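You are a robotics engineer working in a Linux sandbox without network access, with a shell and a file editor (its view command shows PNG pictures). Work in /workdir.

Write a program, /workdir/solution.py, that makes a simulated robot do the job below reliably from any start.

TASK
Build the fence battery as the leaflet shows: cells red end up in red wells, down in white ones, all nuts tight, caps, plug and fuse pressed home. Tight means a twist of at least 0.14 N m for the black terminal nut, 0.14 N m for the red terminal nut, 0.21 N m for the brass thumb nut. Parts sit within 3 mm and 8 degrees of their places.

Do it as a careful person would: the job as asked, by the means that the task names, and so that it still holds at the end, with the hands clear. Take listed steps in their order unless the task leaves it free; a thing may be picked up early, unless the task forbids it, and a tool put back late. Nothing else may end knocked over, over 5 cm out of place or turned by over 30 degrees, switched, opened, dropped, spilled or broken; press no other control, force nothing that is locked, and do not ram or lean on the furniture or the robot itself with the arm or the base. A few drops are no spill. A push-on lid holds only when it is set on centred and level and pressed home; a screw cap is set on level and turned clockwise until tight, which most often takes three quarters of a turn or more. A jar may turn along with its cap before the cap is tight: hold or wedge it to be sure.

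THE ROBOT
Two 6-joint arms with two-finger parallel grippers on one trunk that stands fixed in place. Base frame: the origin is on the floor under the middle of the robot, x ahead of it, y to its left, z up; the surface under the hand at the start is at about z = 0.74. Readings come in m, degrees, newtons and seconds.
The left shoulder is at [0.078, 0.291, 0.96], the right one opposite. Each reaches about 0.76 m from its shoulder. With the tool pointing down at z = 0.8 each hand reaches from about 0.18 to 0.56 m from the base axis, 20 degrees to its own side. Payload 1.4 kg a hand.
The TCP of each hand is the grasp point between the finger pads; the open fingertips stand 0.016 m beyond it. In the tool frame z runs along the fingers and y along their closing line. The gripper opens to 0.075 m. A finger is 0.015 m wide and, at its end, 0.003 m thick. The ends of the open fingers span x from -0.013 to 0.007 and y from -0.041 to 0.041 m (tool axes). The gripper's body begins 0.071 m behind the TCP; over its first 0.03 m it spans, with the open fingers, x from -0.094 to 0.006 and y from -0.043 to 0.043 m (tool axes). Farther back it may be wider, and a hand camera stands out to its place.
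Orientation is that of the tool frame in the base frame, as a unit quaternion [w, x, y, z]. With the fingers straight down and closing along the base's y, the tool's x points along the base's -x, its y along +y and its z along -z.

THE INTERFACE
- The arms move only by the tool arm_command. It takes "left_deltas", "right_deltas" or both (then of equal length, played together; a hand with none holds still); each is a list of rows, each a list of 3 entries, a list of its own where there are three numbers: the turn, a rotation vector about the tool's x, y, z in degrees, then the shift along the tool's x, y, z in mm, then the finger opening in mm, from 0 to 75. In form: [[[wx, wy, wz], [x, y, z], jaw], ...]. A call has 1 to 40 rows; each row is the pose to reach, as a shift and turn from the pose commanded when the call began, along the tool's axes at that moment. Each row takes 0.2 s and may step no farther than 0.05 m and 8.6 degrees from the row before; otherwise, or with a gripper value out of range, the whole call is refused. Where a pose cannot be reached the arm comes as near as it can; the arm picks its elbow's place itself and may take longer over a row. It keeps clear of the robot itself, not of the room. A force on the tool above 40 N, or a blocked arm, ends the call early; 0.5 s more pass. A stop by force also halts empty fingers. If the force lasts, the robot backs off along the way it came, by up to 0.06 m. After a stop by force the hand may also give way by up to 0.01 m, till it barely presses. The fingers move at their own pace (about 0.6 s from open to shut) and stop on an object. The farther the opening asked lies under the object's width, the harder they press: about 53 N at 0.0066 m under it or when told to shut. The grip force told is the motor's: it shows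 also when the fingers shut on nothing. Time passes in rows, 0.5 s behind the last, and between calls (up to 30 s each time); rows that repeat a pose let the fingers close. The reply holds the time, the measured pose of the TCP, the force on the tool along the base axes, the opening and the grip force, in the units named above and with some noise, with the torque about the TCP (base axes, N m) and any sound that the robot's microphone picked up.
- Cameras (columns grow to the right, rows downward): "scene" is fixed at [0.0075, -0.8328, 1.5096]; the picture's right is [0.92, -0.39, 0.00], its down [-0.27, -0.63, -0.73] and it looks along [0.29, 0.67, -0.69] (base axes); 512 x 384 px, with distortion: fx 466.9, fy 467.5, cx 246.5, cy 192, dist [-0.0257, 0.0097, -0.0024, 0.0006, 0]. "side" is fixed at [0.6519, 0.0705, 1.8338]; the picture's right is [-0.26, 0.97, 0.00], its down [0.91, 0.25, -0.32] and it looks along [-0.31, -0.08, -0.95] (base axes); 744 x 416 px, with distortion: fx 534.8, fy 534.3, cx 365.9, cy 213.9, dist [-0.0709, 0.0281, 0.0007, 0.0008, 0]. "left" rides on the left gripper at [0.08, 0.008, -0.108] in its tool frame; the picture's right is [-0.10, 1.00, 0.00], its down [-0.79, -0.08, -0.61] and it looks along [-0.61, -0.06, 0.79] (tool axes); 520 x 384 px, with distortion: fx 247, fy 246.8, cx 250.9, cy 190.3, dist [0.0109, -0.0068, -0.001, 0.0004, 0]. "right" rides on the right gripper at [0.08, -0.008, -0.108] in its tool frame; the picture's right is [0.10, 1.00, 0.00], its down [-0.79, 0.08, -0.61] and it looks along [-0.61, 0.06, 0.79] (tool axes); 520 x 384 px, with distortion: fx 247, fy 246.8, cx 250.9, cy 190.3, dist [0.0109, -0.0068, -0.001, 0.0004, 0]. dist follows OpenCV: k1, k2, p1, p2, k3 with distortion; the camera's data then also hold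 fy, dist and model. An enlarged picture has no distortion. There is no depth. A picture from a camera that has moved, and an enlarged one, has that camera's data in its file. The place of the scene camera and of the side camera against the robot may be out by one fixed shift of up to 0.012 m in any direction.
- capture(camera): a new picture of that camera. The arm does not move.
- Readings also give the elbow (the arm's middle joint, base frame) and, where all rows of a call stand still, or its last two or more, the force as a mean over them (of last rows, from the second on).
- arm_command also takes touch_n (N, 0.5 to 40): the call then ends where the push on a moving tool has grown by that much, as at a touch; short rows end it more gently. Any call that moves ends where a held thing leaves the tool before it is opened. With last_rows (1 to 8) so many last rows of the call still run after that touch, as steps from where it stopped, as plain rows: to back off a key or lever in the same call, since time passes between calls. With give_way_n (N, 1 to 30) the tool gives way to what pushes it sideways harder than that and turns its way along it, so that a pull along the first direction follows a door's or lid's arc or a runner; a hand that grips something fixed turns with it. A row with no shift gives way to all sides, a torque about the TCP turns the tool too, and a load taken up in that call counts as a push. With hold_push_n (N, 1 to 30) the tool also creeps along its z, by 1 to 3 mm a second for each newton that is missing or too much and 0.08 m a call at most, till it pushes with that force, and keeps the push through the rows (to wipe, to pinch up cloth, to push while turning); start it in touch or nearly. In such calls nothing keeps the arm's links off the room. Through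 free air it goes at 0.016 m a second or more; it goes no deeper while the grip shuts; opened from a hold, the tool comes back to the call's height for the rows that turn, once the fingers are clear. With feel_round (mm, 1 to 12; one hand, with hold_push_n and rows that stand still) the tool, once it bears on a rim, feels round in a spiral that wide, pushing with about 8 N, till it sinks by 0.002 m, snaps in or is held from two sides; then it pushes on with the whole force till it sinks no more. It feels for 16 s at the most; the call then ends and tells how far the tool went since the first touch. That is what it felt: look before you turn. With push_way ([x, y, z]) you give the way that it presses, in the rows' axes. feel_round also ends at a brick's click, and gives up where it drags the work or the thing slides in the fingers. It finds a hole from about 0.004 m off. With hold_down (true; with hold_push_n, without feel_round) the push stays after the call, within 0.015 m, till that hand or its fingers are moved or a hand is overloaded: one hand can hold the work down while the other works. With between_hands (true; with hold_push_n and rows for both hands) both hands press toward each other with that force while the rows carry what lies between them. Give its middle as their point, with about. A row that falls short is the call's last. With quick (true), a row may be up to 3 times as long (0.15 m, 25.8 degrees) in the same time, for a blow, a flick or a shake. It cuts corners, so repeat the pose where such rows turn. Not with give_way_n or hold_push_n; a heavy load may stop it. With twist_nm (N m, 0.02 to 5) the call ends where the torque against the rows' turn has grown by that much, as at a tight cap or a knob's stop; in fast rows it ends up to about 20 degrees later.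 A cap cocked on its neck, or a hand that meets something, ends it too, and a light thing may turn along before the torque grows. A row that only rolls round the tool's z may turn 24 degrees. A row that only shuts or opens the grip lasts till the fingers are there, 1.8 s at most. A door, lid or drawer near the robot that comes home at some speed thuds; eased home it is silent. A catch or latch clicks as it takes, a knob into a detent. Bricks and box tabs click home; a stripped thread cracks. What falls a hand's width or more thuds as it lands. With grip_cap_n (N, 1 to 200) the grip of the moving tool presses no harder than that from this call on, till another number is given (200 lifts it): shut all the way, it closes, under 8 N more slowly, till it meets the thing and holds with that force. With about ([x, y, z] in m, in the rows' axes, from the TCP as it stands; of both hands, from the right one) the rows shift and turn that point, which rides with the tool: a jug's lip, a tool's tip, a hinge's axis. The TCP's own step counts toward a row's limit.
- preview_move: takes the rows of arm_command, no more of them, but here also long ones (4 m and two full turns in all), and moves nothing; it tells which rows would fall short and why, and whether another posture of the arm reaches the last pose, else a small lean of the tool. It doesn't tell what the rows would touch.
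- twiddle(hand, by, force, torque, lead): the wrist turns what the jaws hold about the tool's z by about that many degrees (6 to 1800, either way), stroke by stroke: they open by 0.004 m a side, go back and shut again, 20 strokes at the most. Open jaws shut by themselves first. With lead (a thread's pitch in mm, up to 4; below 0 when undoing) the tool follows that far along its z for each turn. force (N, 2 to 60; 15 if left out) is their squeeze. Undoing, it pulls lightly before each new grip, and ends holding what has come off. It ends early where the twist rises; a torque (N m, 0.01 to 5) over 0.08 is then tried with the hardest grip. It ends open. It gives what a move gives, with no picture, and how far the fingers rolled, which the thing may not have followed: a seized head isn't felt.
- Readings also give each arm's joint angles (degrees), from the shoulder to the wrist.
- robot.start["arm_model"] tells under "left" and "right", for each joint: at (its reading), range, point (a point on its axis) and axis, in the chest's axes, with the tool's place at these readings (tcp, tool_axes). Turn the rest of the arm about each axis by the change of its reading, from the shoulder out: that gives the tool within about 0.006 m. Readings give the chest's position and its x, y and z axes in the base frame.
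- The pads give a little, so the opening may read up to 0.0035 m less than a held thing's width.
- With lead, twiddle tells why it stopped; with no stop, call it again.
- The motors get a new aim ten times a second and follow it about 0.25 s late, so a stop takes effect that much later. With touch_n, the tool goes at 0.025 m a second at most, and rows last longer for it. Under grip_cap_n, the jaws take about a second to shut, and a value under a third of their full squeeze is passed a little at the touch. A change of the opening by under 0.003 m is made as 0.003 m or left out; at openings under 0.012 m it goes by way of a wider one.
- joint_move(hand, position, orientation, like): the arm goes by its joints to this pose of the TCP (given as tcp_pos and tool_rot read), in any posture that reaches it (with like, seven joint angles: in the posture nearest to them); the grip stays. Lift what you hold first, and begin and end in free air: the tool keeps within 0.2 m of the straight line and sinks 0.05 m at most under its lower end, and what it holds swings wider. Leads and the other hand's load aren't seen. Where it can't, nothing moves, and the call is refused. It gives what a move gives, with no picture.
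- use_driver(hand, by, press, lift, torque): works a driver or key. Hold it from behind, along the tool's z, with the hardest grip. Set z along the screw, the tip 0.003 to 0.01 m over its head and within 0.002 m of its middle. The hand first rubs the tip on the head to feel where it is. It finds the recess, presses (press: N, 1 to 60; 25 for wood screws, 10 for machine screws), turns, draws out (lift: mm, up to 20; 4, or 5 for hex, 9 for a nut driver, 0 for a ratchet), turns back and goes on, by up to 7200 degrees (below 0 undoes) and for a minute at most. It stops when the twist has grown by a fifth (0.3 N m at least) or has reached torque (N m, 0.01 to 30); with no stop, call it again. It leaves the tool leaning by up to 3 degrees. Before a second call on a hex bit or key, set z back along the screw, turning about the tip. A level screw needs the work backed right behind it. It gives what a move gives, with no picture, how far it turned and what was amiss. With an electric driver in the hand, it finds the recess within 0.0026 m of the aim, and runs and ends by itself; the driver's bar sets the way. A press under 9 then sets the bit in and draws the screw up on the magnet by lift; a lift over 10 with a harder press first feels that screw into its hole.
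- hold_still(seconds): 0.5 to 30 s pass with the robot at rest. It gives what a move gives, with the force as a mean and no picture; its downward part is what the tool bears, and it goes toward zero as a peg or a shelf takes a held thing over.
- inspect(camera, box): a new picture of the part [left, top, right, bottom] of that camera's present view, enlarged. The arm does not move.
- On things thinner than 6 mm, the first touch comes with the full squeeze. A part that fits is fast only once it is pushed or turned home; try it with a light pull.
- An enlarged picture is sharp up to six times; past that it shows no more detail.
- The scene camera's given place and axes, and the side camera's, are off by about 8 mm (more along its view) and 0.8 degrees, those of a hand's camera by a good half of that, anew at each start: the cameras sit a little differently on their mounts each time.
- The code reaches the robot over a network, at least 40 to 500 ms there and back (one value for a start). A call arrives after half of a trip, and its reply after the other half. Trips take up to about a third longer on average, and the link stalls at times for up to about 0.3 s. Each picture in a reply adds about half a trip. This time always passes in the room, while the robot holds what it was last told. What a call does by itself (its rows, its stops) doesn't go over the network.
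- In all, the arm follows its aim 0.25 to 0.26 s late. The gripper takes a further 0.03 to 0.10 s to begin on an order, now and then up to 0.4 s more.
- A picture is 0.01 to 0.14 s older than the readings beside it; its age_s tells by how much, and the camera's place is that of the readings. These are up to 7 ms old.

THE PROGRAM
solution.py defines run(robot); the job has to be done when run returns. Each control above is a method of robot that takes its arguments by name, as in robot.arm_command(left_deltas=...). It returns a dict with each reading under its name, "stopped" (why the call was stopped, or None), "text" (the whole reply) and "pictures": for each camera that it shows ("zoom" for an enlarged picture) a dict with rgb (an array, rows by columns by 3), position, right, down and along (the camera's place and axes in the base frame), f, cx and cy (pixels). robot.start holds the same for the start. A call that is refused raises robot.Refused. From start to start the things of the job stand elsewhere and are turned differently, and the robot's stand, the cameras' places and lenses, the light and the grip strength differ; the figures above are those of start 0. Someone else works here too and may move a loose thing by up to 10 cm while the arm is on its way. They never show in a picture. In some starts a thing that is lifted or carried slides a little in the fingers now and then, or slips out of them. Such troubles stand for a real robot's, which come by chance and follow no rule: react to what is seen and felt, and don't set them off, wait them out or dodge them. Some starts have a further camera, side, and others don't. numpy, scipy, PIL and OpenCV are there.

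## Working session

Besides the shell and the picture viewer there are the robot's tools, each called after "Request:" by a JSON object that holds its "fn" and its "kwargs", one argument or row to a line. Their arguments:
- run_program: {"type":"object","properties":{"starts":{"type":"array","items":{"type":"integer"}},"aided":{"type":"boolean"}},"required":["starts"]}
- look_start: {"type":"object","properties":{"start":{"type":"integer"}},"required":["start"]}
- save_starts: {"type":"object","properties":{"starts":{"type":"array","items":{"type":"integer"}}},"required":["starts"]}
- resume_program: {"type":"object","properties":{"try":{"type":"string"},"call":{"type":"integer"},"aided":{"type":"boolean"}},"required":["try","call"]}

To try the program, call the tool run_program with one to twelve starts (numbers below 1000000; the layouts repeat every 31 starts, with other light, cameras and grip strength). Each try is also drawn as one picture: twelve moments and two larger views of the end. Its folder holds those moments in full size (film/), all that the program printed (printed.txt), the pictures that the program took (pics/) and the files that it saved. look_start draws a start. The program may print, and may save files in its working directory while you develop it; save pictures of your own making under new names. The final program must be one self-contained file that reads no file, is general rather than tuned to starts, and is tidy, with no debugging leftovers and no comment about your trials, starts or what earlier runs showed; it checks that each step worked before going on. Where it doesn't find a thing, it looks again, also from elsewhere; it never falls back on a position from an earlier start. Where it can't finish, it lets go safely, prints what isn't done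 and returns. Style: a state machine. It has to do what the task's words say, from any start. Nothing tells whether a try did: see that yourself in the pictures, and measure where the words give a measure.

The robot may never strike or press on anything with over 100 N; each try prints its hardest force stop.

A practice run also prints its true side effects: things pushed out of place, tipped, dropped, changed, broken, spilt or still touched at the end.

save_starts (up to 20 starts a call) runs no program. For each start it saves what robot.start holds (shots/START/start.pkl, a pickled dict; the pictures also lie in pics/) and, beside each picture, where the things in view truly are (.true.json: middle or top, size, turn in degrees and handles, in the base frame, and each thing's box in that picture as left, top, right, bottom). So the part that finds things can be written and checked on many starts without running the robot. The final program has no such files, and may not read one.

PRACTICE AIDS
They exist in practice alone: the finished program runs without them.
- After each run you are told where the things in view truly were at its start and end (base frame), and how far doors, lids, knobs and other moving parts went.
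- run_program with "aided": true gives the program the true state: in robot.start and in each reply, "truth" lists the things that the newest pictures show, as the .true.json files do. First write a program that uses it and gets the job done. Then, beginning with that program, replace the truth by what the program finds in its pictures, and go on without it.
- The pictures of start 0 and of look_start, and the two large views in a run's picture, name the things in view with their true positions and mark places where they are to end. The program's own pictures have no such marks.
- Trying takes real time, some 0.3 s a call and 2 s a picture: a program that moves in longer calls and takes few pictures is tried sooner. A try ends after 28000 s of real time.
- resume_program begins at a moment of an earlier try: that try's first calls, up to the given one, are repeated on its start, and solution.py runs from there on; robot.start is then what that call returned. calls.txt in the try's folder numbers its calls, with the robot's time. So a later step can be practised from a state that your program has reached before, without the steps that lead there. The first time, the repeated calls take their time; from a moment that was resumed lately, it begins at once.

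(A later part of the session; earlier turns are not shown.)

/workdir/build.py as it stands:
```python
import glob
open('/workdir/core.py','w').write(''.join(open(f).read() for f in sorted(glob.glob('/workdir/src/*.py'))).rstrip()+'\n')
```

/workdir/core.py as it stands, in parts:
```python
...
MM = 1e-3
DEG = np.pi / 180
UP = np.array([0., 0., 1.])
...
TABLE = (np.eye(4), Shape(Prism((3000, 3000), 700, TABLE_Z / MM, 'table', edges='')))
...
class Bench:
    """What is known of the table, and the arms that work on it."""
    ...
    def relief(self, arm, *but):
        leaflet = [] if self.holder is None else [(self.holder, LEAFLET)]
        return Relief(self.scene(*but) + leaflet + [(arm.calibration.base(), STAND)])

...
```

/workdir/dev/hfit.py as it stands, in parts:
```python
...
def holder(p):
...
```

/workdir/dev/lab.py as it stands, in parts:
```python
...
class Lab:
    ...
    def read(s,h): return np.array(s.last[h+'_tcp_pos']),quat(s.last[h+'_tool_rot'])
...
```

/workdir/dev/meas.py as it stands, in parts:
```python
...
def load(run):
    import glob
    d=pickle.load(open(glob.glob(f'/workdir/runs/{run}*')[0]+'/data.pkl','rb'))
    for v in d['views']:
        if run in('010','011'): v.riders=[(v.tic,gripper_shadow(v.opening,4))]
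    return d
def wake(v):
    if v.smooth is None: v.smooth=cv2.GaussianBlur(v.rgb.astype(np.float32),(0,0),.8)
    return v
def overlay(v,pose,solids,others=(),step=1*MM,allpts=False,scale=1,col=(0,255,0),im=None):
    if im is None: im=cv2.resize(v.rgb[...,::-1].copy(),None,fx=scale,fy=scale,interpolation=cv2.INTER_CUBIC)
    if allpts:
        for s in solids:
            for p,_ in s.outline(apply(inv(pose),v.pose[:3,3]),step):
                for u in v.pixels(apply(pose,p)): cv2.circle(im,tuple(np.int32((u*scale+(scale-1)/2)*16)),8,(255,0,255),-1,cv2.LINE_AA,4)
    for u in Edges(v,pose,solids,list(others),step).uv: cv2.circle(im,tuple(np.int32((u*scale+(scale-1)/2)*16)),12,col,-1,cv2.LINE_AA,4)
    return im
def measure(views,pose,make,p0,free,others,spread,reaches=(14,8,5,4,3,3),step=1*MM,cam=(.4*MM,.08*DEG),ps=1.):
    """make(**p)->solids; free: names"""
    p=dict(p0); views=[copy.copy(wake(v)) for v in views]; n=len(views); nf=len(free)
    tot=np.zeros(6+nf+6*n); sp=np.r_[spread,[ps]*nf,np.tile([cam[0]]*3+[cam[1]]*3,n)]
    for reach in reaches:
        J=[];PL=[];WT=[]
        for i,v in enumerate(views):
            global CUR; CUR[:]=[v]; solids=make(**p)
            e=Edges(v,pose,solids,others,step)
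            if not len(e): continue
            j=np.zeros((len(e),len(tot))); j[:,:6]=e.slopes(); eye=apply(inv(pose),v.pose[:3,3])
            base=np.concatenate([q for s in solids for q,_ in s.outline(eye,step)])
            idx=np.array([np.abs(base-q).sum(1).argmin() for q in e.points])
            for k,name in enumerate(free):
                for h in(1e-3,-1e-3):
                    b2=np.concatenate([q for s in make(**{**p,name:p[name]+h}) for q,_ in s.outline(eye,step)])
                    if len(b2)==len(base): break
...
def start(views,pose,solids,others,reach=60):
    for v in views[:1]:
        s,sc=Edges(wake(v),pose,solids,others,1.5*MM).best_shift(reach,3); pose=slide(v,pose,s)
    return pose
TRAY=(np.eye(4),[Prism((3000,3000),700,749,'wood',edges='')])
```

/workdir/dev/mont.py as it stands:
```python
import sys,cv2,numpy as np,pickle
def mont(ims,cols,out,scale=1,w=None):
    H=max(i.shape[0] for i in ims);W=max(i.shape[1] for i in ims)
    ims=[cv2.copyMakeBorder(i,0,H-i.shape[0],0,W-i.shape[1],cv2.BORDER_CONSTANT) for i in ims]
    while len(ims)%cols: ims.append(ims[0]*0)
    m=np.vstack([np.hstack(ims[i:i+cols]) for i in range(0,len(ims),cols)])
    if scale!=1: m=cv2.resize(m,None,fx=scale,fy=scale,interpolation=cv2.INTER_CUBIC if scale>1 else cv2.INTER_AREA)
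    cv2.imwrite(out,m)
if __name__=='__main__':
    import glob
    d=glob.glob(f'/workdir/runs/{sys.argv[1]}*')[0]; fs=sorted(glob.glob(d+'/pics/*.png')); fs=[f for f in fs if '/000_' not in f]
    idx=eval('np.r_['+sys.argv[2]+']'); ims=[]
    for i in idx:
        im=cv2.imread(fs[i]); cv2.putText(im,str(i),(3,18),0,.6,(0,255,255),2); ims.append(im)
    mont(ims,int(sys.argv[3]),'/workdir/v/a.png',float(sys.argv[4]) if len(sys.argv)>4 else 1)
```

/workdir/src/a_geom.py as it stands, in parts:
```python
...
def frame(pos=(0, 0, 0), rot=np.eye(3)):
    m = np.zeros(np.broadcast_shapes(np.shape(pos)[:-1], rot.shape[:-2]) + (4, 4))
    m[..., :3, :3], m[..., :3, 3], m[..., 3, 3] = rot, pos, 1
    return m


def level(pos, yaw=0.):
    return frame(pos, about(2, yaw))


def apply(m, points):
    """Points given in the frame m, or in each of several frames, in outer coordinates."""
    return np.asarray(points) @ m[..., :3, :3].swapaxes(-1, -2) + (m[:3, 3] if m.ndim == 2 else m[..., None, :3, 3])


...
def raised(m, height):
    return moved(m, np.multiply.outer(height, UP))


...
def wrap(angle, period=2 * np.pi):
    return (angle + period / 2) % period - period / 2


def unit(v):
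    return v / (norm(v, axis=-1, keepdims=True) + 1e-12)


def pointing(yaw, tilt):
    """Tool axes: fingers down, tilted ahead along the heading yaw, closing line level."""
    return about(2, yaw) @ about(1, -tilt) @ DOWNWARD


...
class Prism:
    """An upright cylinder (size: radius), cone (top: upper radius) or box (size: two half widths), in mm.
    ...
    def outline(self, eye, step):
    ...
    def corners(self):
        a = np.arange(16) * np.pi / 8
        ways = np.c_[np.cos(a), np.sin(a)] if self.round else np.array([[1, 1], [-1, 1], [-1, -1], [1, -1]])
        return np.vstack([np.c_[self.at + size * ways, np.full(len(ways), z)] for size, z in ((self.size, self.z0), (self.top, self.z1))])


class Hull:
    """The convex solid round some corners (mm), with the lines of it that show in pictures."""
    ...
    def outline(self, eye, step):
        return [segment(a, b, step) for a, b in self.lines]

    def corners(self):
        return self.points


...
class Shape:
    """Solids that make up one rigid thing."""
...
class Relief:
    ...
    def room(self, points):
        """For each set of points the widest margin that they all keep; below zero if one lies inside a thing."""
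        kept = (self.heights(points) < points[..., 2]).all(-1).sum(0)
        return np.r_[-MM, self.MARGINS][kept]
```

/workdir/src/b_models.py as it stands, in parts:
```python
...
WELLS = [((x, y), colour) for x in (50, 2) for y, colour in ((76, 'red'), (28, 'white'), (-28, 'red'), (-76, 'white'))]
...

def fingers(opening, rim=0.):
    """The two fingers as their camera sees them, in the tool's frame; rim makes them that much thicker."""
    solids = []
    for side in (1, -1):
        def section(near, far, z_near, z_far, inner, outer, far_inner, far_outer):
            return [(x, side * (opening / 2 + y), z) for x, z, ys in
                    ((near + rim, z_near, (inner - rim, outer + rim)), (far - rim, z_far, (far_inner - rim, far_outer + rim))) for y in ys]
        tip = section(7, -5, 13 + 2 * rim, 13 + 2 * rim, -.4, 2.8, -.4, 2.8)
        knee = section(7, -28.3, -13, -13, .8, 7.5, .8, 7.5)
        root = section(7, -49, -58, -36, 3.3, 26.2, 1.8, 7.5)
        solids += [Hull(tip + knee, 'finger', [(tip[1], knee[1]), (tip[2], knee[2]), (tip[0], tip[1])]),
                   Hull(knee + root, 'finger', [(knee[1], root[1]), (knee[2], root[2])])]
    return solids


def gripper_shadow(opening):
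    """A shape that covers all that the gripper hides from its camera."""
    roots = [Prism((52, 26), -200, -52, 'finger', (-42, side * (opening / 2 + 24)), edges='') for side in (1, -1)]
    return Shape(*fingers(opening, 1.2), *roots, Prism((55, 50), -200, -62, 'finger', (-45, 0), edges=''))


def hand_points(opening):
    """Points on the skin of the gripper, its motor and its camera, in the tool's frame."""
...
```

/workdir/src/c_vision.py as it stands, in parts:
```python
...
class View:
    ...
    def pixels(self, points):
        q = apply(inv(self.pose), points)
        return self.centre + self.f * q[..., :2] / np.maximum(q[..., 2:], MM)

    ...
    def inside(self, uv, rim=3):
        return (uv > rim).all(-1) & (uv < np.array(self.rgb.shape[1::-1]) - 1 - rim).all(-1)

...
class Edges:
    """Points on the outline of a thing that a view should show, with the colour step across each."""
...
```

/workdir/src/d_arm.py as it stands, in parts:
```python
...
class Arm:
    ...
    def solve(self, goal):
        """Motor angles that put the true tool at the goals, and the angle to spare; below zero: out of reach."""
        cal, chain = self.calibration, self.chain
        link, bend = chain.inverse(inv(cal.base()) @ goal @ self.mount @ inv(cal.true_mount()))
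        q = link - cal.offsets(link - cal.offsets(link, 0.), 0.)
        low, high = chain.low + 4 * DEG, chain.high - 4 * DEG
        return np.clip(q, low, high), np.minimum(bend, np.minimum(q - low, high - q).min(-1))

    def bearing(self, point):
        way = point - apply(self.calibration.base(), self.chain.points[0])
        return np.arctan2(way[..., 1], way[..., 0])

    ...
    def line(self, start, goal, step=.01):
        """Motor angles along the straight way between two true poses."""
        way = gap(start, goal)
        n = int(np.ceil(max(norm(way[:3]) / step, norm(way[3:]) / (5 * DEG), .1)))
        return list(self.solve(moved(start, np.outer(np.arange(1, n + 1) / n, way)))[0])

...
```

Request:
{"fn": "run_program", "kwargs": {
  "starts": [0,13,21],
  "aided": true
}}

```text
start 0: the program ran to its end; ended at 136 s after 101 calls; force stops 0; side effects: none; picture: runs/013_start0/film.png
truly, at the start (base frame, m): cell holder middle [0.402, -0.072, 0.806], turned -92.0 degrees; lithium cell middle [0.493, 0.124, 0.784], turned -90.0 degrees; lithium cell middle [0.428, 0.124, 0.784], turned 90.0 degrees; lithium cell middle [0.493, 0.186, 0.784], turned -90.0 degrees; lithium cell middle [0.428, 0.186, 0.784], turned 90.0 degrees; lithium cell middle [0.493, 0.248, 0.784], turned -90.0 degrees; lithium cell middle [0.428, 0.248, 0.784], turned 90.0 degrees; lithium cell middle [0.493, 0.31, 0.784], turned -90.0 degrees; lithium cell middle [0.428, 0.31, 0.784], turned 90.0 degrees; copper link plate middle [0.396, -0.312, 0.757], turned -87.0 degrees; copper link plate middle [0.37, -0.523, 0.755], turned -162.0 degrees; clear terminal guard middle [0.493, -0.368, 0.769], turned -87.0 degrees; black terminal nut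 middle [0.276, 0.323, 0.759], turned -156.0 degrees; red terminal nut middle [0.343, 0.248, 0.759], turned -90.0 degrees; brass thumb nut middle [0.306, -0.261, 0.756], turned 15.0 degrees; white stud cap middle [0.32, -0.404, 0.758], turned -87.0 degrees
truly, at the end (base frame, m): cell holder middle [0.402, -0.072, 0.806], turned -92.0 degrees; lithium cell middle [0.493, 0.124, 0.784], turned -90.0 degrees; lithium cell middle [0.428, 0.124, 0.784], turned 90.0 degrees; lithium cell middle [0.493, 0.186, 0.784], turned -90.0 degrees; lithium cell middle [0.428, 0.186, 0.784], turned 90.0 degrees; lithium cell middle [0.493, 0.248, 0.784], turned -90.0 degrees; lithium cell middle [0.428, 0.248, 0.784], turned 90.0 degrees; lithium cell middle [0.493, 0.31, 0.784], turned -90.0 degrees; lithium cell middle [0.428, 0.31, 0.784], turned 90.0 degrees; copper link plate middle [0.396, -0.312, 0.757], turned -87.0 degrees; copper link plate middle [0.37, -0.523, 0.755], turned -162.0 degrees; clear terminal guard middle [0.493, -0.368, 0.769], turned -87.0 degrees; black terminal nut middle [0.276, 0.323, 0.759], turned -156.0 degrees; red terminal nut middle [0.343, 0.248, 0.759], turned -90.0 degrees; brass thumb nut middle [0.306, -0.261, 0.756], turned 15.0 degrees; white stud cap middle [0.32, -0.404, 0.758], turned -87.0 degrees

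start 13: the program ran to its end; ended at 118 s after 101 calls; force stops 0; side effects: none; picture: runs/013_start13/film.png
truly, at the start (base frame, m): cell holder middle [0.341, -0.192, 0.806], turned -90.0 degrees; lithium cell middle [0.494, 0.013, 0.784], turned -89.0 degrees; lithium cell middle [0.429, 0.012, 0.784], turned 91.0 degrees; lithium cell middle [0.493, 0.075, 0.784], turned -89.0 degrees; lithium cell middle [0.428, 0.074, 0.784], turned 91.0 degrees; lithium cell middle [0.492, 0.137, 0.784], turned -89.0 degrees; lithium cell middle [0.427, 0.136, 0.784], turned 91.0 degrees; lithium cell middle [0.491, 0.199, 0.784], turned -89.0 degrees; lithium cell middle [0.426, 0.198, 0.784], turned 91.0 degrees; copper link plate middle [0.402, -0.429, 0.757], turned -90.0 degrees; copper link plate middle [0.439, -0.619, 0.757], turned 180.0 degrees; clear terminal guard middle [0.517, -0.45, 0.767], turned 96.0 degrees; black terminal nut middle [0.341, 0.197, 0.759], turned -89.0 degrees; red terminal nut middle [0.342, 0.135, 0.759], turned -89.0 degrees; brass thumb nut middle [0.285, -0.379, 0.756], turned -86.0 degrees; white stud cap middle [0.286, -0.584, 0.758], turned 60.0 degrees
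truly, at the end (base frame, m): cell holder middle [0.341, -0.192, 0.806], turned -90.0 degrees; lithium cell middle [0.494, 0.013, 0.784], turned -89.0 degrees; lithium cell middle [0.429, 0.012, 0.784], turned 91.0 degrees; lithium cell middle [0.493, 0.075, 0.784], turned -89.0 degrees; lithium cell middle [0.428, 0.074, 0.784], turned 91.0 degrees; lithium cell middle [0.492, 0.137, 0.784], turned -89.0 degrees; lithium cell middle [0.427, 0.136, 0.784], turned 91.0 degrees; lithium cell middle [0.491, 0.199, 0.784], turned -89.0 degrees; lithium cell middle [0.426, 0.198, 0.784], turned 91.0 degrees; copper link plate middle [0.402, -0.429, 0.757], turned -90.0 degrees; copper link plate middle [0.439, -0.619, 0.757], turned 180.0 degrees; clear terminal guard middle [0.517, -0.45, 0.767], turned 96.0 degrees; black terminal nut middle [0.341, 0.197, 0.759], turned -89.0 degrees; red terminal nut middle [0.342, 0.135, 0.759], turned -89.0 degrees; brass thumb nut middle [0.285, -0.379, 0.756], turned -86.0 degrees; white stud cap middle [0.286, -0.584, 0.758], turned 60.0 degrees

start 21: the program ran to its end; ended at 165 s after 102 calls; force stops 0; side effects: none; picture: runs/013_start21/film.png
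truly, at the start (base frame, m): cell holder middle [0.49, -0.122, 0.806], turned -88.0 degrees; lithium cell middle [0.594, 0.076, 0.784], turned -91.0 degrees; lithium cell middle [0.529, 0.077, 0.784], turned 89.0 degrees; lithium cell middle [0.595, 0.138, 0.784], turned -91.0 degrees; lithium cell middle [0.53, 0.139, 0.784], turned 89.0 degrees; lithium cell middle [0.595, 0.2, 0.784], turned -91.0 degrees; lithium cell middle [0.53, 0.201, 0.784], turned 89.0 degrees; lithium cell middle [0.596, 0.262, 0.784], turned -91.0 degrees; lithium cell middle [0.531, 0.263, 0.784], turned 89.0 degrees; copper link plate middle [0.489, -0.358, 0.757], turned -92.0 degrees; copper link plate middle [0.485, -0.477, 0.757], turned -92.0 degrees; clear terminal guard middle [0.582, -0.421, 0.769], turned -92.0 degrees; black terminal nut middle [0.362, 0.284, 0.759], turned 125.0 degrees; red terminal nut middle [0.445, 0.202, 0.759], turned -91.0 degrees; brass thumb nut middle [0.392, -0.337, 0.756], turned -7.0 degrees; white stud cap middle [0.386, -0.465, 0.758], turned 151.0 degrees
truly, at the end (base frame, m): cell holder middle [0.49, -0.122, 0.806], turned -88.0 degrees; lithium cell middle [0.594, 0.076, 0.784], turned -91.0 degrees; lithium cell middle [0.529, 0.077, 0.784], turned 89.0 degrees; lithium cell middle [0.595, 0.138, 0.784], turned -91.0 degrees; lithium cell middle [0.53, 0.139, 0.784], turned 89.0 degrees; lithium cell middle [0.595, 0.2, 0.784], turned -91.0 degrees; lithium cell middle [0.53, 0.201, 0.784], turned 89.0 degrees; lithium cell middle [0.596, 0.262, 0.784], turned -91.0 degrees; lithium cell middle [0.531, 0.263, 0.784], turned 89.0 degrees; copper link plate middle [0.489, -0.358, 0.757], turned -92.0 degrees; copper link plate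 middle [0.485, -0.477, 0.757], turned -92.0 degrees; clear terminal guard middle [0.582, -0.421, 0.769], turned -92.0 degrees; black terminal nut middle [0.362, 0.284, 0.759], turned 125.0 degrees; red terminal nut middle [0.445, 0.202, 0.759], turned -91.0 degrees; brass thumb nut middle [0.392, -0.337, 0.756], turned -7.0 degrees; white stud cap middle [0.386, -0.465, 0.758], turned 151.0 degrees
```

```bash
cd /workdir; cat runs/013_start0/log.txt; grep -h "fingers\|^t \|wall\|!" runs/013_start{13,21}/log.txt; du -sh runs/013_start0; df -h /workdir | tail -1
```

```text
fingers left False [-4.16  1.42  4.48  0.15 -0.17  0.51]
fingers right True [-2.22  3.7   6.95 -0.14 -0.08 -0.5 ]
  learn 6 right score 0.79 n 955 [-0.01 -0.02  2.36  4.14 -2.61 -0.  ]
  learn 7 right score 0.72 n 1028 [-0.06 -2.1   0.46 -0.19  0.05 -0.19]
  learn 8 right score 0.63 n 939 [-0.83  1.05 -0.17 -0.11  0.25 -0.04]
  learn 9 right score 0.67 n 944 [-3.22  0.87 -2.14 -0.19 -0.27 -0.01]
  learn 10 right score 0.74 n 960 [ 0.04  0.21  0.77  0.01 -0.44 -0.25]
  learn 11 right score 0.67 n 964 [ 0.4  -1.74 -0.73 -0.05  0.2   0.03]
  learn 12 right score 0.72 n 1017 [-0.07  1.05  0.09 -0.09 -0.03  0.1 ]
  learn 13 right score 0.72 n 1021 [ 0.71 -0.24  0.49 -0.15  0.01 -0.21]
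  learn 14 right score 0.71 n 1056 [ 0.97 -0.5   0.06 -0.14  0.05 -0.11]
  learn 15 right score 0.69 n 891 [ 0.38 -0.28 -0.13 -0.02  0.07 -0.15]
t 74.3 57.34919738769531 3.311292798
  learn 28 left score 0.79 n 879 [ 2.74 -7.29 -4.99  2.72  0.52  0.86]
  learn 29 left score 0.74 n 1021 [ 3.24  1.53 -2.24  0.75  0.64  0.45]
  learn 30 left score 0.77 n 977 [ 2.88  3.79 -1.25  0.02 -0.12  0.4 ]
  learn 31 left score 0.75 n 1029 [ 0.42  0.69  0.25  0.03 -0.14  0.04]
  learn 32 left score 0.70 n 964 [ 0.16 -0.1  -1.66  0.09  0.05  0.32]
  learn 33 left score 0.76 n 1010 [ 0.96 -0.48 -0.64  0.17 -0.33 -0.12]
  learn 34 left score 0.70 n 1050 [ 1.37  0.19 -0.23  0.14 -0.24  0.01]
  learn 35 left score 0.69 n 1035 [ 0.69  0.36 -0.55 -0.01 -0.    0.14]
  learn 36 left score 0.73 n 864 [-1.03 -0.54 -0.31  0.09 -0.21  0.04]
t 136.1 104.68811082839966 5.807532867
wall 1798101827.1231585 1798101931.8364751
fingers left False [-3.21  5.47 -0.21  0.31 -0.62  0.48]
fingers right True [-0.1  -0.83  2.03  0.07 -0.8   0.19]
t 66.9 52.74916386604309 3.291030738
t 118.2 93.72529006004333 5.650277228
wall 1798101825.764326 1798101919.5235512
fingers left False [ 1.81 -2.79 -6.46 -0.08 -0.21  0.23]
fingers right True [ 0.39 -1.24  5.48 -0.01  0.21  0.11]
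t 94.3 64.47522521018982 3.27686946
t 164.4 113.9355411529541 5.681168091
wall 1798101824.7747104 1798101938.7394652
48M	runs/013_start0
/dev/vda        252G  2.0G   80G   3% /
```

```bash
cd /workdir && python3 dev/mont.py 013_start0 0:6,16:28,37:49 6 0.62
```

```text
(no output)
```

View /workdir/v/a.png

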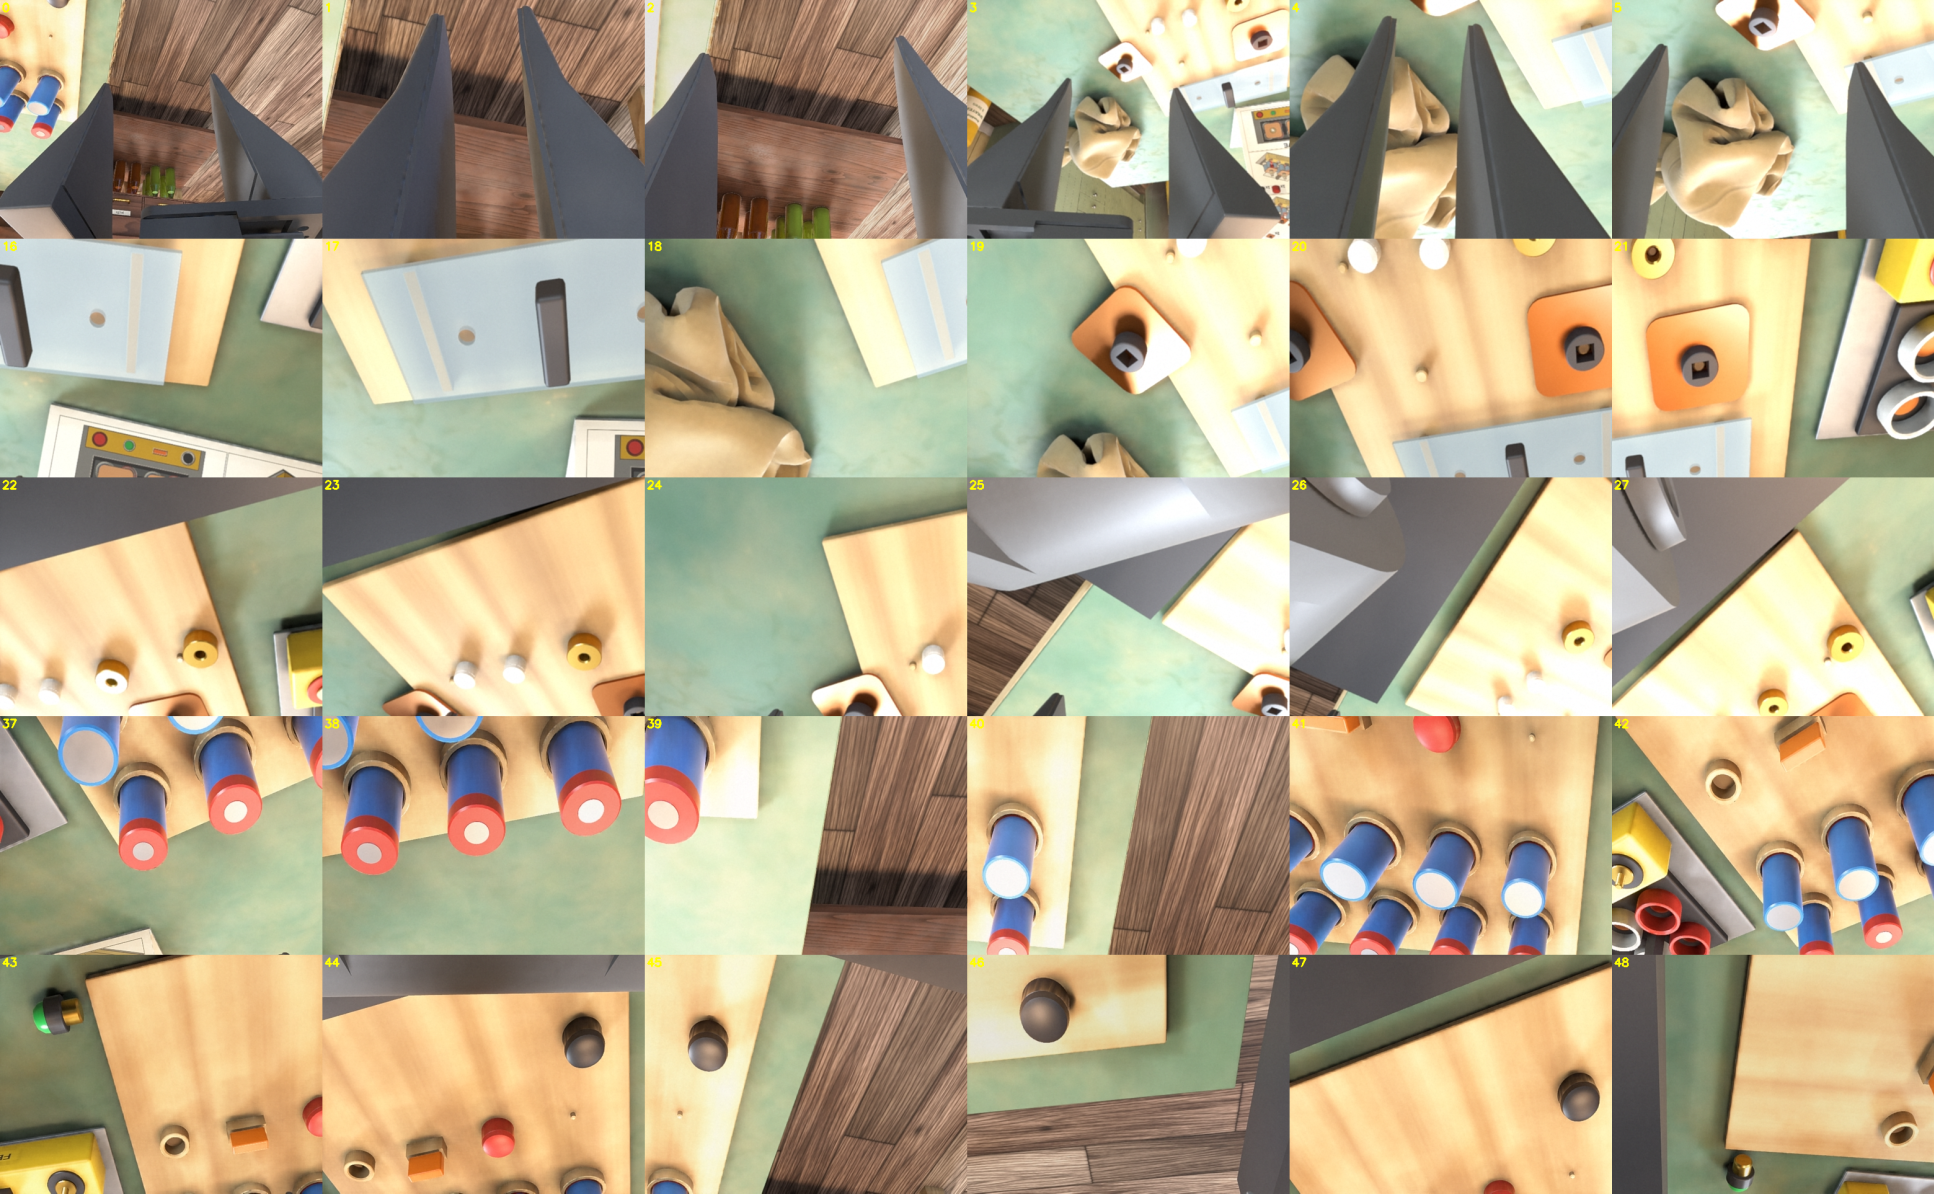

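```bash
cd /workdir/dev && python3 - <<'E'
s=open('meas.py').read()
s=s.replace("    for v in d['views']:\n        if run in('010','011'): v.riders=[(v.tic,gripper_shadow(v.opening,4))]\n","    for v in d['views']:\n        if run in('010','011'): v.riders=[(v.tic,gripper_shadow(v.opening))]\n")
s=s.replace("Edges(v,pose,solids,list(others),step)","Edges(v,pose,S(solids),list(others),step)").replace("Edges(v,pose,solids,others,step)","Edges(v,pose,S(solids),others,step)").replace("Edges(wake(v),pose,solids,","Edges(wake(v),pose,S(solids),")
s=s.replace("CUR=[]","CUR=[]\nS=lambda s:s if isinstance(s,Shape) else Shape(*s)").replace("for s in solids:\n            for p,_","for s in S(solids).solids:\n            for p,_")
s=s.replace("TRAY=(np.eye(4),[Prism((3000,3000),700,749,'wood',edges='')])","WOOD=(np.eye(4),Shape(Prism((3000,3000),700,749,'wood',edges='')))")
s+='''
def ortho(views,pose,xs,ys,px=.0005):
    Y,X=np.meshgrid(np.arange(ys[1],ys[0],-px),np.arange(xs[1],xs[0],-px)); P=apply(pose,np.stack([X,Y,0*X],-1))
    out=np.zeros(X.shape+(3,),np.uint8); best=np.zeros(X.shape)
    for v in views:
        uv=v.pixels(P).astype(np.float32); w=unit(v.pose[:3,3]-P)[...,2]*v.inside(uv); m=w>best; best[m]=w[m]
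        out[m]=cv2.remap(v.rgb[...,::-1],uv[...,0],uv[...,1],cv2.INTER_LINEAR)[m]
    return out
def grid(im,xs,ys,px=.0005,g=.02):
    o=im.copy()
    for x in np.arange(np.ceil(xs[0]/g)*g,xs[1],g): r=int(round((xs[1]-x)/px)); cv2.line(o,(0,r),(5000,r),(255,0,0),1); cv2.putText(im,'%d'%round(x*1000),(0,r),0,.4,(0,0,255),1)
    for y in np.arange(np.ceil(ys[0]/g)*g,ys[1],g): c=int(round((ys[1]-y)/px)); cv2.line(o,(c,0),(c,5000),(255,0,0),1); cv2.putText(im,'%d'%round(y*1000),(c,12),0,.4,(0,0,255),1)
    return cv2.addWeighted(im,.8,o,.2,0)
def truth_world(d):
    th=[t for t in d['truth'] if t['name']=='cell holder'][0]
    return d['holder']@inv(level([*th['centre'][:2],.74],(th['yaw']+90)*DEG))
'''
open('meas.py','w').write(s)
E
cat > m6.py <<'E'
from meas import *
d=load('013_start21'); W=truth_world(d); vs=[v for v in d['views'] if getattr(v,'tag','')=='survey']
c=[t for t in d['truth'] if t['name']=='lithium cell']; g=[t for t in d['truth'] if 'guard' in t['name']][0]
L=W@level([*np.mean([t['centre'][:2] for t in c],0),.749],(c[0]['yaw']+90)*DEG); R=W@level([*g['centre'][:2],.749],(g['yaw']+90)*DEG)
xs,ys=(-.3,.08),(-.2,.2)
mont([grid(ortho(vs,P,xs,ys,.00045),xs,ys,.00045) for P in(L,R)],2,'/workdir/v/a.png')
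E
python3 m6.py
```

```text
(no output)
```

View /workdir/v/a.png

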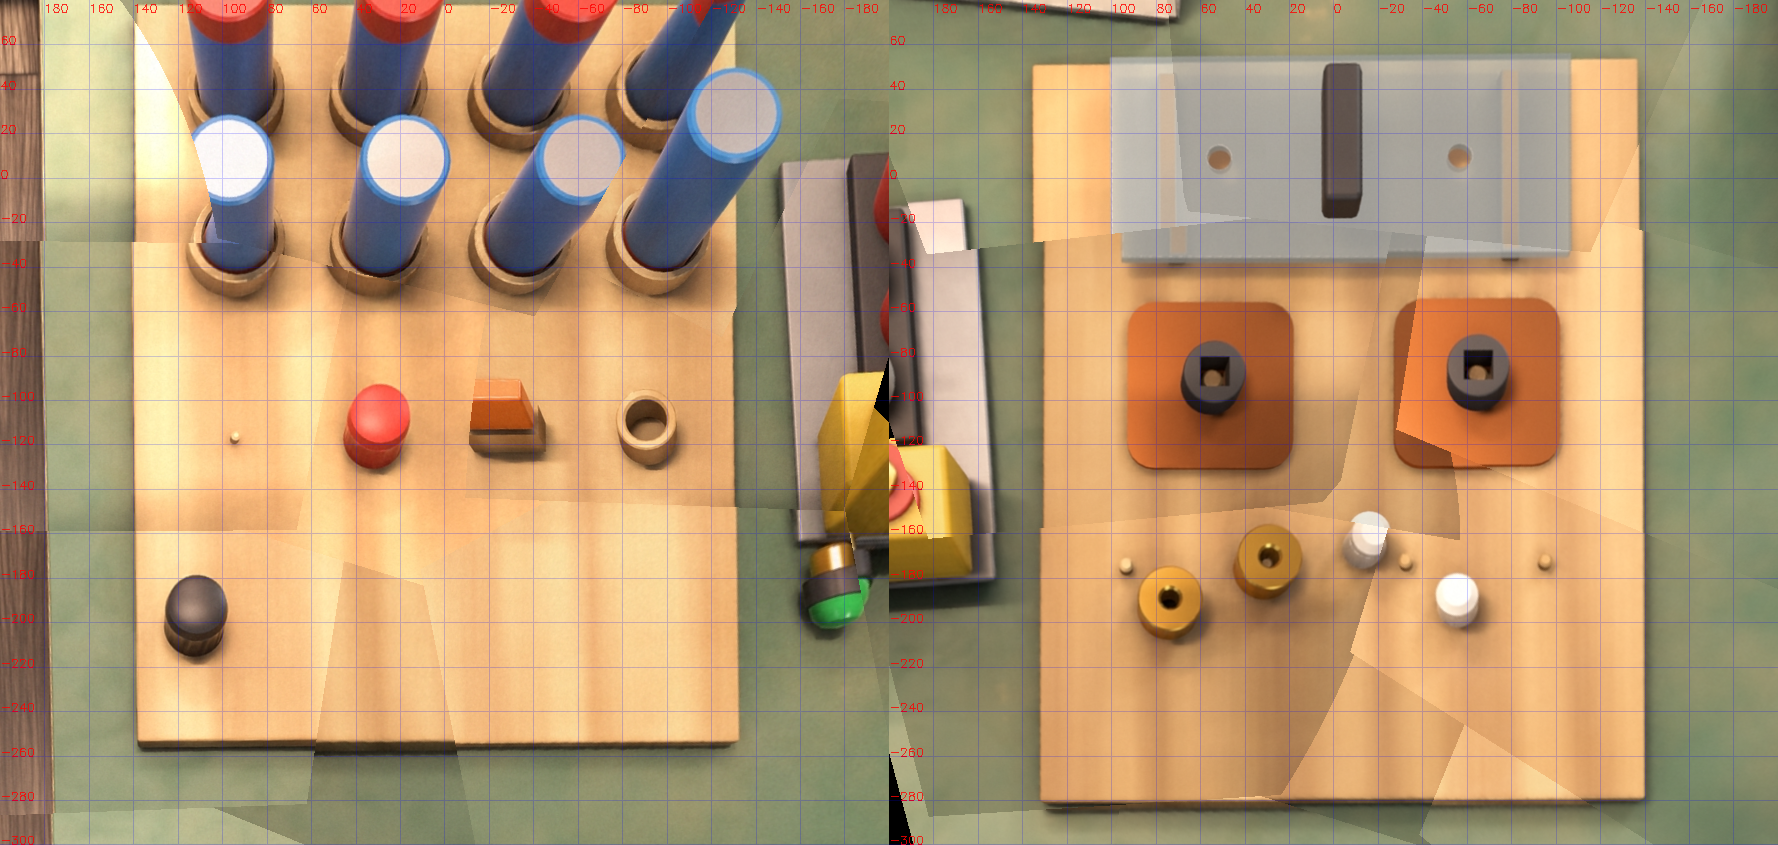

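```bash
cd /workdir/dev && cat > m7.py <<'E'
from meas import *
ims=[]
for run in('013_start21','013_start0'):
    d=load(run); W=truth_world(d); vs=[v for v in d['views'] if getattr(v,'tag','')=='survey']; Lv=[v for v in vs if v.side=='left']; Rv=[v for v in vs if v.side=='right']
    c=[t for t in d['truth'] if t['name']=='lithium cell']; g=[t for t in d['truth'] if 'guard' in t['name']][0]
    L=W@level([*np.mean([t['centre'][:2] for t in c],0),.74],(c[0]['yaw']+90)*DEG)@frame([-.088,0,0]); G=W@level([*g['centre'][:2],.757],(g['yaw']+90)*DEG)
    def left(a,b,x1,x2,r,rh,zr,rc,zb,ztop,rs,x3,rp,rph,zp,fa,fb,zf):
        out=[Prism((a,b),0,9,'wood',edges='t')]
        for y in(93,31,-31,-93):
            out+=[Prism(r,9,zr,'wood',(x,y),hole=rh,edges='tsh') for x in(x1,x2)]
            out+=[Prism(rc,9,ztop,'blue',(x1,y),edges='ts'),Prism(rs,ztop,ztop+.1,'white',(x1,y),edges='t'),Prism(rc,9,zb,'blue',(x2,y),edges='s'),Prism(rc,zb,ztop,'red',(x2,y),edges='tsb')]
        return out+[Prism(rp,9,zp,'wood',(x3,-93),hole=rph,edges='tsh'),Prism((fa,fb),9,zf,'wood',(x3,-31),edges='ts')]
    p0=dict(a=166,b=135,x1=55.5,x2=120.5,r=21,rh=17.5,zr=19,rc=15.8,zb=67,ztop=79,rs=13.5,x3=-30,rp=12.5,rph=9,zp=22,fa=6,fb=16,zf=22)
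    p,pose,v2=measure(Lv,L,left,p0,[k for k in p0 if k!='x1'],[TABLE],[.005,.005,.001,.003,.003,.02],reaches=(10,7,5,4,3,3),step=2*MM,cam=(1*MM,.15*DEG),ps=2)
    ims+=[overlay(v,pose,left(**p),[TABLE],2*MM) for v in(v2[1],v2[5])]
    def guard(a,b,t,ha,hb,h,r,y): return [Prism((a,b),0,t,'glass',edges='t'),Prism((ha,hb),t,h,'black',edges='tsb')]+[Prism(r,t,t+.1,'wood',(0,s*y),edges='t') for s in(1,-1)]
    p0=dict(a=44,b=100,t=4,ha=27,hb=7,h=24,r=5,y=52)
    p,pose,v2=measure(Rv[:2]+Rv[4:6],G,guard,p0,list(p0),[WOOD],[.005,.005,.0005,.003,.003,.02],reaches=(14,10,7,5,4,3,3),step=2*MM,cam=(1*MM,.15*DEG),ps=2)
    ims+=[overlay(v,pose,guard(**p),[WOOD],2*MM) for v in v2[:2]]
    def right(a,b): return [Prism((a,b),0,9,'wood',edges='t')]
    p,pose2,v2=measure(Rv,G@frame([-.114,0,-.017]),right,dict(a=166,b=135),['a','b'],[TABLE,(pose,Shape(*guard(**p)))],[.005,.005,.0005,.003,.003,.02],reaches=(14,10,7,5,4,3,3),step=2*MM,cam=(1*MM,.15*DEG),ps=2); print(apply(inv(pose2),pose[:3,3])*1000,[apply(inv(pose2)@W,t['centre'])*1000 for t in d['truth'] if 'plate' in t['name']])
mont(ims,4,'/workdir/v/a.png',.95)
E
python3 m7.py
```

```text
score 0.70 a=166.40(0.15) b=137.78(0.06) x2=120.00(0.05) r=21.33(0.03) rh=17.55(0.03) zr=23.16(0.14) rc=15.81(0.01) zb=69.19(0.15) ztop=80.03(0.14) rs=13.54(0.02) x3=-30.80(0.16) rp=12.87(0.08) rph=8.72(0.07) zp=26.58(0.20) fa=2.62(0.26) fb=17.78(0.15) zf=25.25(0.32) pos [495.68 158.33 736.85] lean 0.5
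score 0.72 a=44.16(0.24) b=100.26(0.48) t=3.16(1.24) ha=26.13(0.16) hb=7.39(0.05) h=23.52(1.17) r=4.90(0.05) y=52.17(0.26) pos [ 565.   -442.45  756.92] lean 0.1
score 0.87 a=166.26(0.58) b=135.70(0.43) pos [ 449.54 -431.73  739.93] lean 0.1
[115.92   0.41  17.2 ] [array([18.46, 62.5 , 17.18]), array([ 18.35, -56.57,  17.03])]
score 0.69 a=165.83(0.17) b=137.80(0.05) x2=120.01(0.04) r=21.30(0.03) rh=17.58(0.03) zr=22.95(0.21) rc=15.85(0.01) zb=69.06(0.22) ztop=79.73(0.22) rs=13.59(0.02) x3=-30.52(0.13) rp=12.91(0.07) rph=8.65(0.06) zp=28.02(0.20) fa=4.74(0.17) fb=16.46(0.09) zf=29.32(0.33) pos [362.05 211.14 737.28] lean 0.5
score 0.71 a=43.71(0.21) b=99.79(0.42) t=3.49(1.19) ha=26.02(0.15) hb=7.33(0.05) h=23.98(1.12) r=4.87(0.06) y=52.02(0.23) pos [ 511.92 -369.86  756.97] lean 0.3
score 0.74 a=166.50(0.56) b=134.82(0.45) pos [ 396.98 -381.17  739.7 ] lean 0.5
[115.44   0.06  17.63] [array([19.39, 61.47, 16.82]), array([ -17.96, -147.83,   16.55])]
```

```bash
cd /workdir && python3 - <<'E'
s=open('src/b_models.py').read()
a=s.index('def fingers')
new='''def tray(half_width, *fittings):
    return Shape(Prism((166, half_width), 0, 9, 'wood', edges='t'), *fittings)


ROW = (93, 31, -31, -93)
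LEFT_TRAY = tray(136.5, *(Prism(21.3, 9, 22.5, 'wood', (x, y), hole=17.5, edges='tsh') for x in (55.5, 120.2) for y in ROW),
                 Prism(12.9, 9, 22.3, 'wood', (-30, -93), hole=8.7, edges='tsh'), Prism((6, 16), 9, 22.3, 'wood', (-30, -31), edges=''),
                 *(Prism(2.2, 9, 14, 'wood', (-30, y), edges='') for y in ROW[:2]))
RIGHT_TRAY = tray(135, *(Prism((41, 3.5), 9, 17, 'wood', (115, y), edges='') for y in (75, -75)),
                  *(Prism(4, 9, 18, 'wood', (19.5, y), edges='') for y in (60, -60)),
                  *(Prism(3, 9, 15, 'wood', (-62, y), edges='') for y in ROW))


class Kind:
    """A kind of part, standing as it is fitted, with its foot at the origin.

    widths: its width between the fingers, for a round grip one number, else one for each quarter turn of the hand.
    holds: the heights above its foot to which the fingertips may come down, the best first.
    sides: how many ways round it fits; 0 for any."""

    def __init__(self, name, shape, widths, holds, sides=0):
        self.name, self.shape, self.widths, self.holds, self.sides = name, shape, widths, np.array(holds) * MM, sides
        self.height = shape.corners[:, 2].max()
        self.skin = np.vstack([shape.corners] + [p for solid in shape.solids for p, _ in solid.outline(UP, 6 * MM)])


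def cell(name, low, high, split, disc):
    return Kind(name, Shape(Prism(15.9, 0.6, split, low, edges='sb'), Prism(15.9, split, 69.6, high, edges='tsb'),
                            Prism(disc, 0, 70, 'white', edges='t')), 32, (50, 55, 59))


def terminal_nut(colour):
    return Kind(colour + ' terminal nut', Shape(Prism(13.4, 0, 16, colour, edges='sb'), Prism(13.4, 16, 20, colour, top=12.5),
                                                Prism(9, 20, 21, colour, edges='', top=3)), 27, (3.5, 7.5))


SHEET = [(x * a, y * b, z) for a, b in ((37.1, 28), (34.5, 34.5), (28, 37.1)) for x in (1, -1) for y in (1, -1) for z in (0, 2)]
SHEET_EDGES = [[(x * 37.1, y, 2)[::1] if flip else (y, x * 37.1, 2) for y in (-25, 25)] for x in (1, -1) for flip in (0, 1)]

CELL_UP = cell('cell, red end up', 'blue', 'red', 59, 6.5)
CELL_DOWN = cell('cell, red end down', 'red', 'blue', 11, 13.6)
PLATE = Kind('link plate', Shape(Hull(SHEET, 'copper', SHEET_EDGES), Prism(13.05, 2, 16, 'black', hole=(6.25, 6.25), edges='tsbh')),
             26, (4.5, 7.5), 4)
THUMB_NUT = Kind('brass thumb nut', Shape(Prism(13.9, 0, 13.8, 'brass', hole=4.6, edges='tsbh')), 28, (2.5, 6.5))
GUARD = Kind('guard', Shape(Prism((44, 100), 0, 4, 'glass', edges='t'), Prism((26, 7.3), 4, 24, 'black', edges='tsb'),
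                            *(Prism(4.9, 0, 4.1, 'wood', (0, y), edges='t') for y in (52, -52))), (14.6, 52), (8,), 2)
CAP = Kind('white cap', Shape(Prism(9, 0, 14.5, 'white', hole=0, edges='sb'), Prism(9, 14.5, 18, 'white', top=6)), 18, (2.5, 6.5))
BLACK_NUT, RED_NUT = terminal_nut('black'), terminal_nut('red')
FUSE = Kind('fuse', Shape(Prism((4.1, 14), 11, 31, 'orange', edges='tsb'), Prism((1, 9), 0, 11, 'steel', edges='')), (28, 8.2), (14,), 2)
PLUG = Kind('plug', Shape(Prism(7.7, 0, 12, 'brass', edges='sb'), Prism(11.95, 12, 24, 'black', edges='tsb'),
                          Prism(10.6, 24, 32.7, 'green', top=6.9)), 24, (14,))


class Part:
    """One loose part: where it is known to be, or how it sits in a hand."""

    def __init__(self, kind, pose=None):
        self.kind, self.pose, self.in_hand, self.fitted = kind, pose, None, False


'''
s=s[:a]+new.replace("[::1]","")+s[a:]
open('src/b_models.py','w').write(s)
E
cat > src/g_plan.py <<'E'

# ---------------------------------------------------------------- choosing grips

HEADINGS = np.arange(36) * 10 * DEG
TILTS = np.arange(0, 46, 5) * DEG


def grip_pose(heading, tilt, hold):
    """The tool's pose in the frame of an upright part when the fingertips come down to the height hold."""
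    rot = pointing(heading, tilt)
    pad = np.stack(np.broadcast_arrays(MM + tilt * .004, 0., .012), -1)
    tcp = -(rot @ pad[..., None])[..., 0]
    tcp[..., 2] = hold + .016 * np.cos(tilt) + .006 * np.sin(tilt)
    return frame(tcp, rot)


def pose_costs(arm, relief, tools, width, gaps, lift):
    """What speaks against each tool pose (infinite: impossible), and the opening that suits it best."""
    spare = np.minimum(arm.solve(tools)[1], arm.solve(raised(tools, lift))[1])
    cost, jaw = np.full(spare.shape, np.inf), np.zeros(spare.shape)
    able = spare > 0
    if able.any():
        penalty = [[-MM, 0, 1.5 * MM, 3 * MM, 5 * MM, 8 * MM, 12 * MM], [1e3, 7, 3, 1.3, .5, .15, 0]]
        shut = relief.room(apply(tools[able], hand_points(width)))
        options = np.array([np.interp(np.minimum(shut, relief.room(apply(tools[able], hand_points(min(75, width + 2 * g))))), *penalty)
                            + np.interp(g, [3, 5, 7, 10], [2, .7, .25, 0]) for g in gaps])
        cost[able] = np.where(options.min(0) < 100, options.min(0), np.inf) + 1.5 * np.maximum(0, 1 - spare[able] / (20 * DEG)) ** 2
        jaw[able] = np.minimum(75, width + 2 * np.array(gaps)[options.argmin(0)])
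    aside = wrap(np.arctan2(-tools[..., 0, 1], tools[..., 1, 1]) - arm.bearing(tools[..., :3, 3]))
    return cost + .15 * aside ** 2, jaw


class Grips:
    """All the ways in which an arm can hold a part that stands at a pose: by hold, tilt and heading."""

    def __init__(self, arm, relief, kind, pose, lift, gaps):
        hold, tilt, heading = np.meshgrid(kind.holds, TILTS, HEADINGS, indexing='ij')
        self.pose, self.local = pose, grip_pose(heading, tilt, hold)
        self.cost, self.jaw, self.width = np.full(hold.shape, np.inf), np.zeros(hold.shape), np.zeros(hold.shape)
        sets = [(np.s_[..., :], kind.widths)] if np.isscalar(kind.widths) else [(np.s_[..., 9 * k::18], w) for k, w in enumerate(kind.widths)]
        for chosen, width in sets:
            self.cost[chosen], self.jaw[chosen] = pose_costs(arm, relief, pose @ self.local[chosen], width, gaps, lift)
            self.width[chosen] = width
        self.cost += .35 * np.arange(len(kind.holds))[:, None, None] + .9 * np.abs(tilt - 10 * DEG) ** 1.5


class Move:
    """The best way for one arm to take a part from one pose to another."""

    def __init__(self, arm, kind, source, target):
        self.arm = arm
        turns = np.arange(0, 36, 36 // kind.sides if kind.sides else 1)
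        total = source.cost + np.array([np.roll(target.cost, -k, -1) for k in turns])
        k, *start = np.unravel_index(total.argmin(), total.shape)
        start, end = tuple(start), (*start[:2], (start[2] + turns[k]) % 36)
        self.cost, self.grip, self.width = total.min(), source.local[start], source.width[start]
        self.open_to, self.release_to = source.jaw[start], target.jaw[end]
        self.take, self.put = source.pose @ self.grip, target.pose @ target.local[end]
        self.target = self.put @ inv(self.grip)

E
python3 build.py
cat > dev/p1.py <<'E'
from meas import *
import json,glob,time
class R: pass
def bench(n):
    r=R(); r.start=pickle.load(open(f'/workdir/shots/{n}/start.pkl','rb')); b=Bench(r); tr={}
    for f in glob.glob(f'/workdir/shots/{n}/pics/*.true.json'):
        t=json.load(open(f)); t=t if isinstance(t,list) else t['things']
        for x in t: tr[x['name'],tuple(x['centre'])]=x
    tr=list(tr.values()); N=lambda s:[t for t in tr if s in t['name']]; P=lambda t,h:level([*t['centre'][:2],t['centre'][2]-h/2],(t['yaw']+90)*DEG)
    b.holder=P(N('holder')[0],.132); c=N('lithium'); L=level([*np.mean([t['centre'][:2] for t in c],0),.74],wrap((c[0]['yaw']+90)*DEG,np.pi))@frame([-.088,0,0]); b.fixtures=[(L,LEFT_TRAY)]
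    b.parts=[Part(CELL_UP if apply(inv(L),t['centre'])[0]>.09 else CELL_DOWN,P(t,.07)) for t in c]
    for name,k in(('plate',PLATE),('guard',GUARD),('black t',BLACK_NUT),('red t',RED_NUT),('brass',THUMB_NUT),('cap',CAP)): b.parts+=[Part(k,P(t,k.height)) for t in N(name)]
    b.parts+=[Part(FUSE,L@frame([-.03,-.031,.0113])),Part(PLUG,L@frame([-.03,-.093,.0103]))]
    return b
if __name__=='__main__':
  for n in range(31):
    b=bench(n); out=[]; t0=time.time()
    def best(G):
        o=''
        for a,g in G:
            i=np.unravel_index(g.cost.argmin(),g.cost.shape); o+='%s%4.1f/%2d '%(a.side[0],g.cost.min(),i[1]*5) if np.isfinite(g.cost.min()) else a.side[0]+'  --    '
        return o
    for col,kind in(('red',CELL_UP),('white',CELL_DOWN)):
        for at,c in WELLS:
            if c!=col: continue
            seat=b.holder@frame(np.r_[at,14]*MM); G=[(a,Grips(a,b.relief(a),kind,seat,.03,(3,5))) for a in(b.left,b.right)]; out.append('%4.1f'%min(g.cost.min() for a,g in G)+min(G,key=lambda x:x[1].cost.min())[0].side[0]); b.parts.append(Part(kind,seat))
    out.append('|')
    for p in b.parts[:-8]:
        G=[(a,Grips(a,b.relief(a,p),p.kind,p.pose,.02 if p.kind.height<.05 else .03,(5,7,10))) for a in(b.left,b.right)]; out.append('%4.1f'%min(g.cost.min() for a,g in G)+min(G,key=lambda x:x[1].cost.min())[0].side[0])
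    print('%2d'%n,' '.join(out),'%.0fs'%(time.time()-t0))
E
cd dev; python3 p1.py
```

```text
Traceback (most recent call last):
  File "/workdir/dev/p1.py", line 29, in <module>
    G=[(a,Grips(a,b.relief(a,p),p.kind,p.pose,.02 if p.kind.height<.05 else .03,(5,7,10))) for a in(b.left,b.right)]; out.append('%4.1f'%min(g.cost.min() for a,g in G)+min(G,key=lambda x:x[1].cost.min())[0].side[0])
          ~~~~~^^^^^^^^^^^^^^^^^^^^^^^^^^^^^^^^^^^^^^^^^^^^^^^^^^^^^^^^^^^^^^^^^^^^^^^^^^
  File "/workdir/core.py", line 988, in __init__
    self.cost[chosen], self.jaw[chosen] = pose_costs(arm, relief, pose @ self.local[chosen], width, gaps, lift)
                                          ~~~~~~~~~~^^^^^^^^^^^^^^^^^^^^^^^^^^^^^^^^^^^^^^^^^^^^^^^^^^^^^^^^^^^
  File "/workdir/core.py", line 965, in pose_costs
    spare = np.minimum(arm.solve(tools)[1], arm.solve(raised(tools, lift))[1])
                       ~~~~~~~~~^^^^^^^
  File "/workdir/core.py", line 652, in solve
    link, bend = chain.inverse(inv(cal.base()) @ goal @ self.mount @ inv(cal.true_mount()))
                               ~~~~~~~~~~~~~~~~~~~~~~~^~~~~~~~~~~~
ValueError: matmul: Input operand 1 has a mismatch in its core dimension 0, with gufunc signature (n?,k),(k,m?)->(n?,m?) (size 4 is different from 1)
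```

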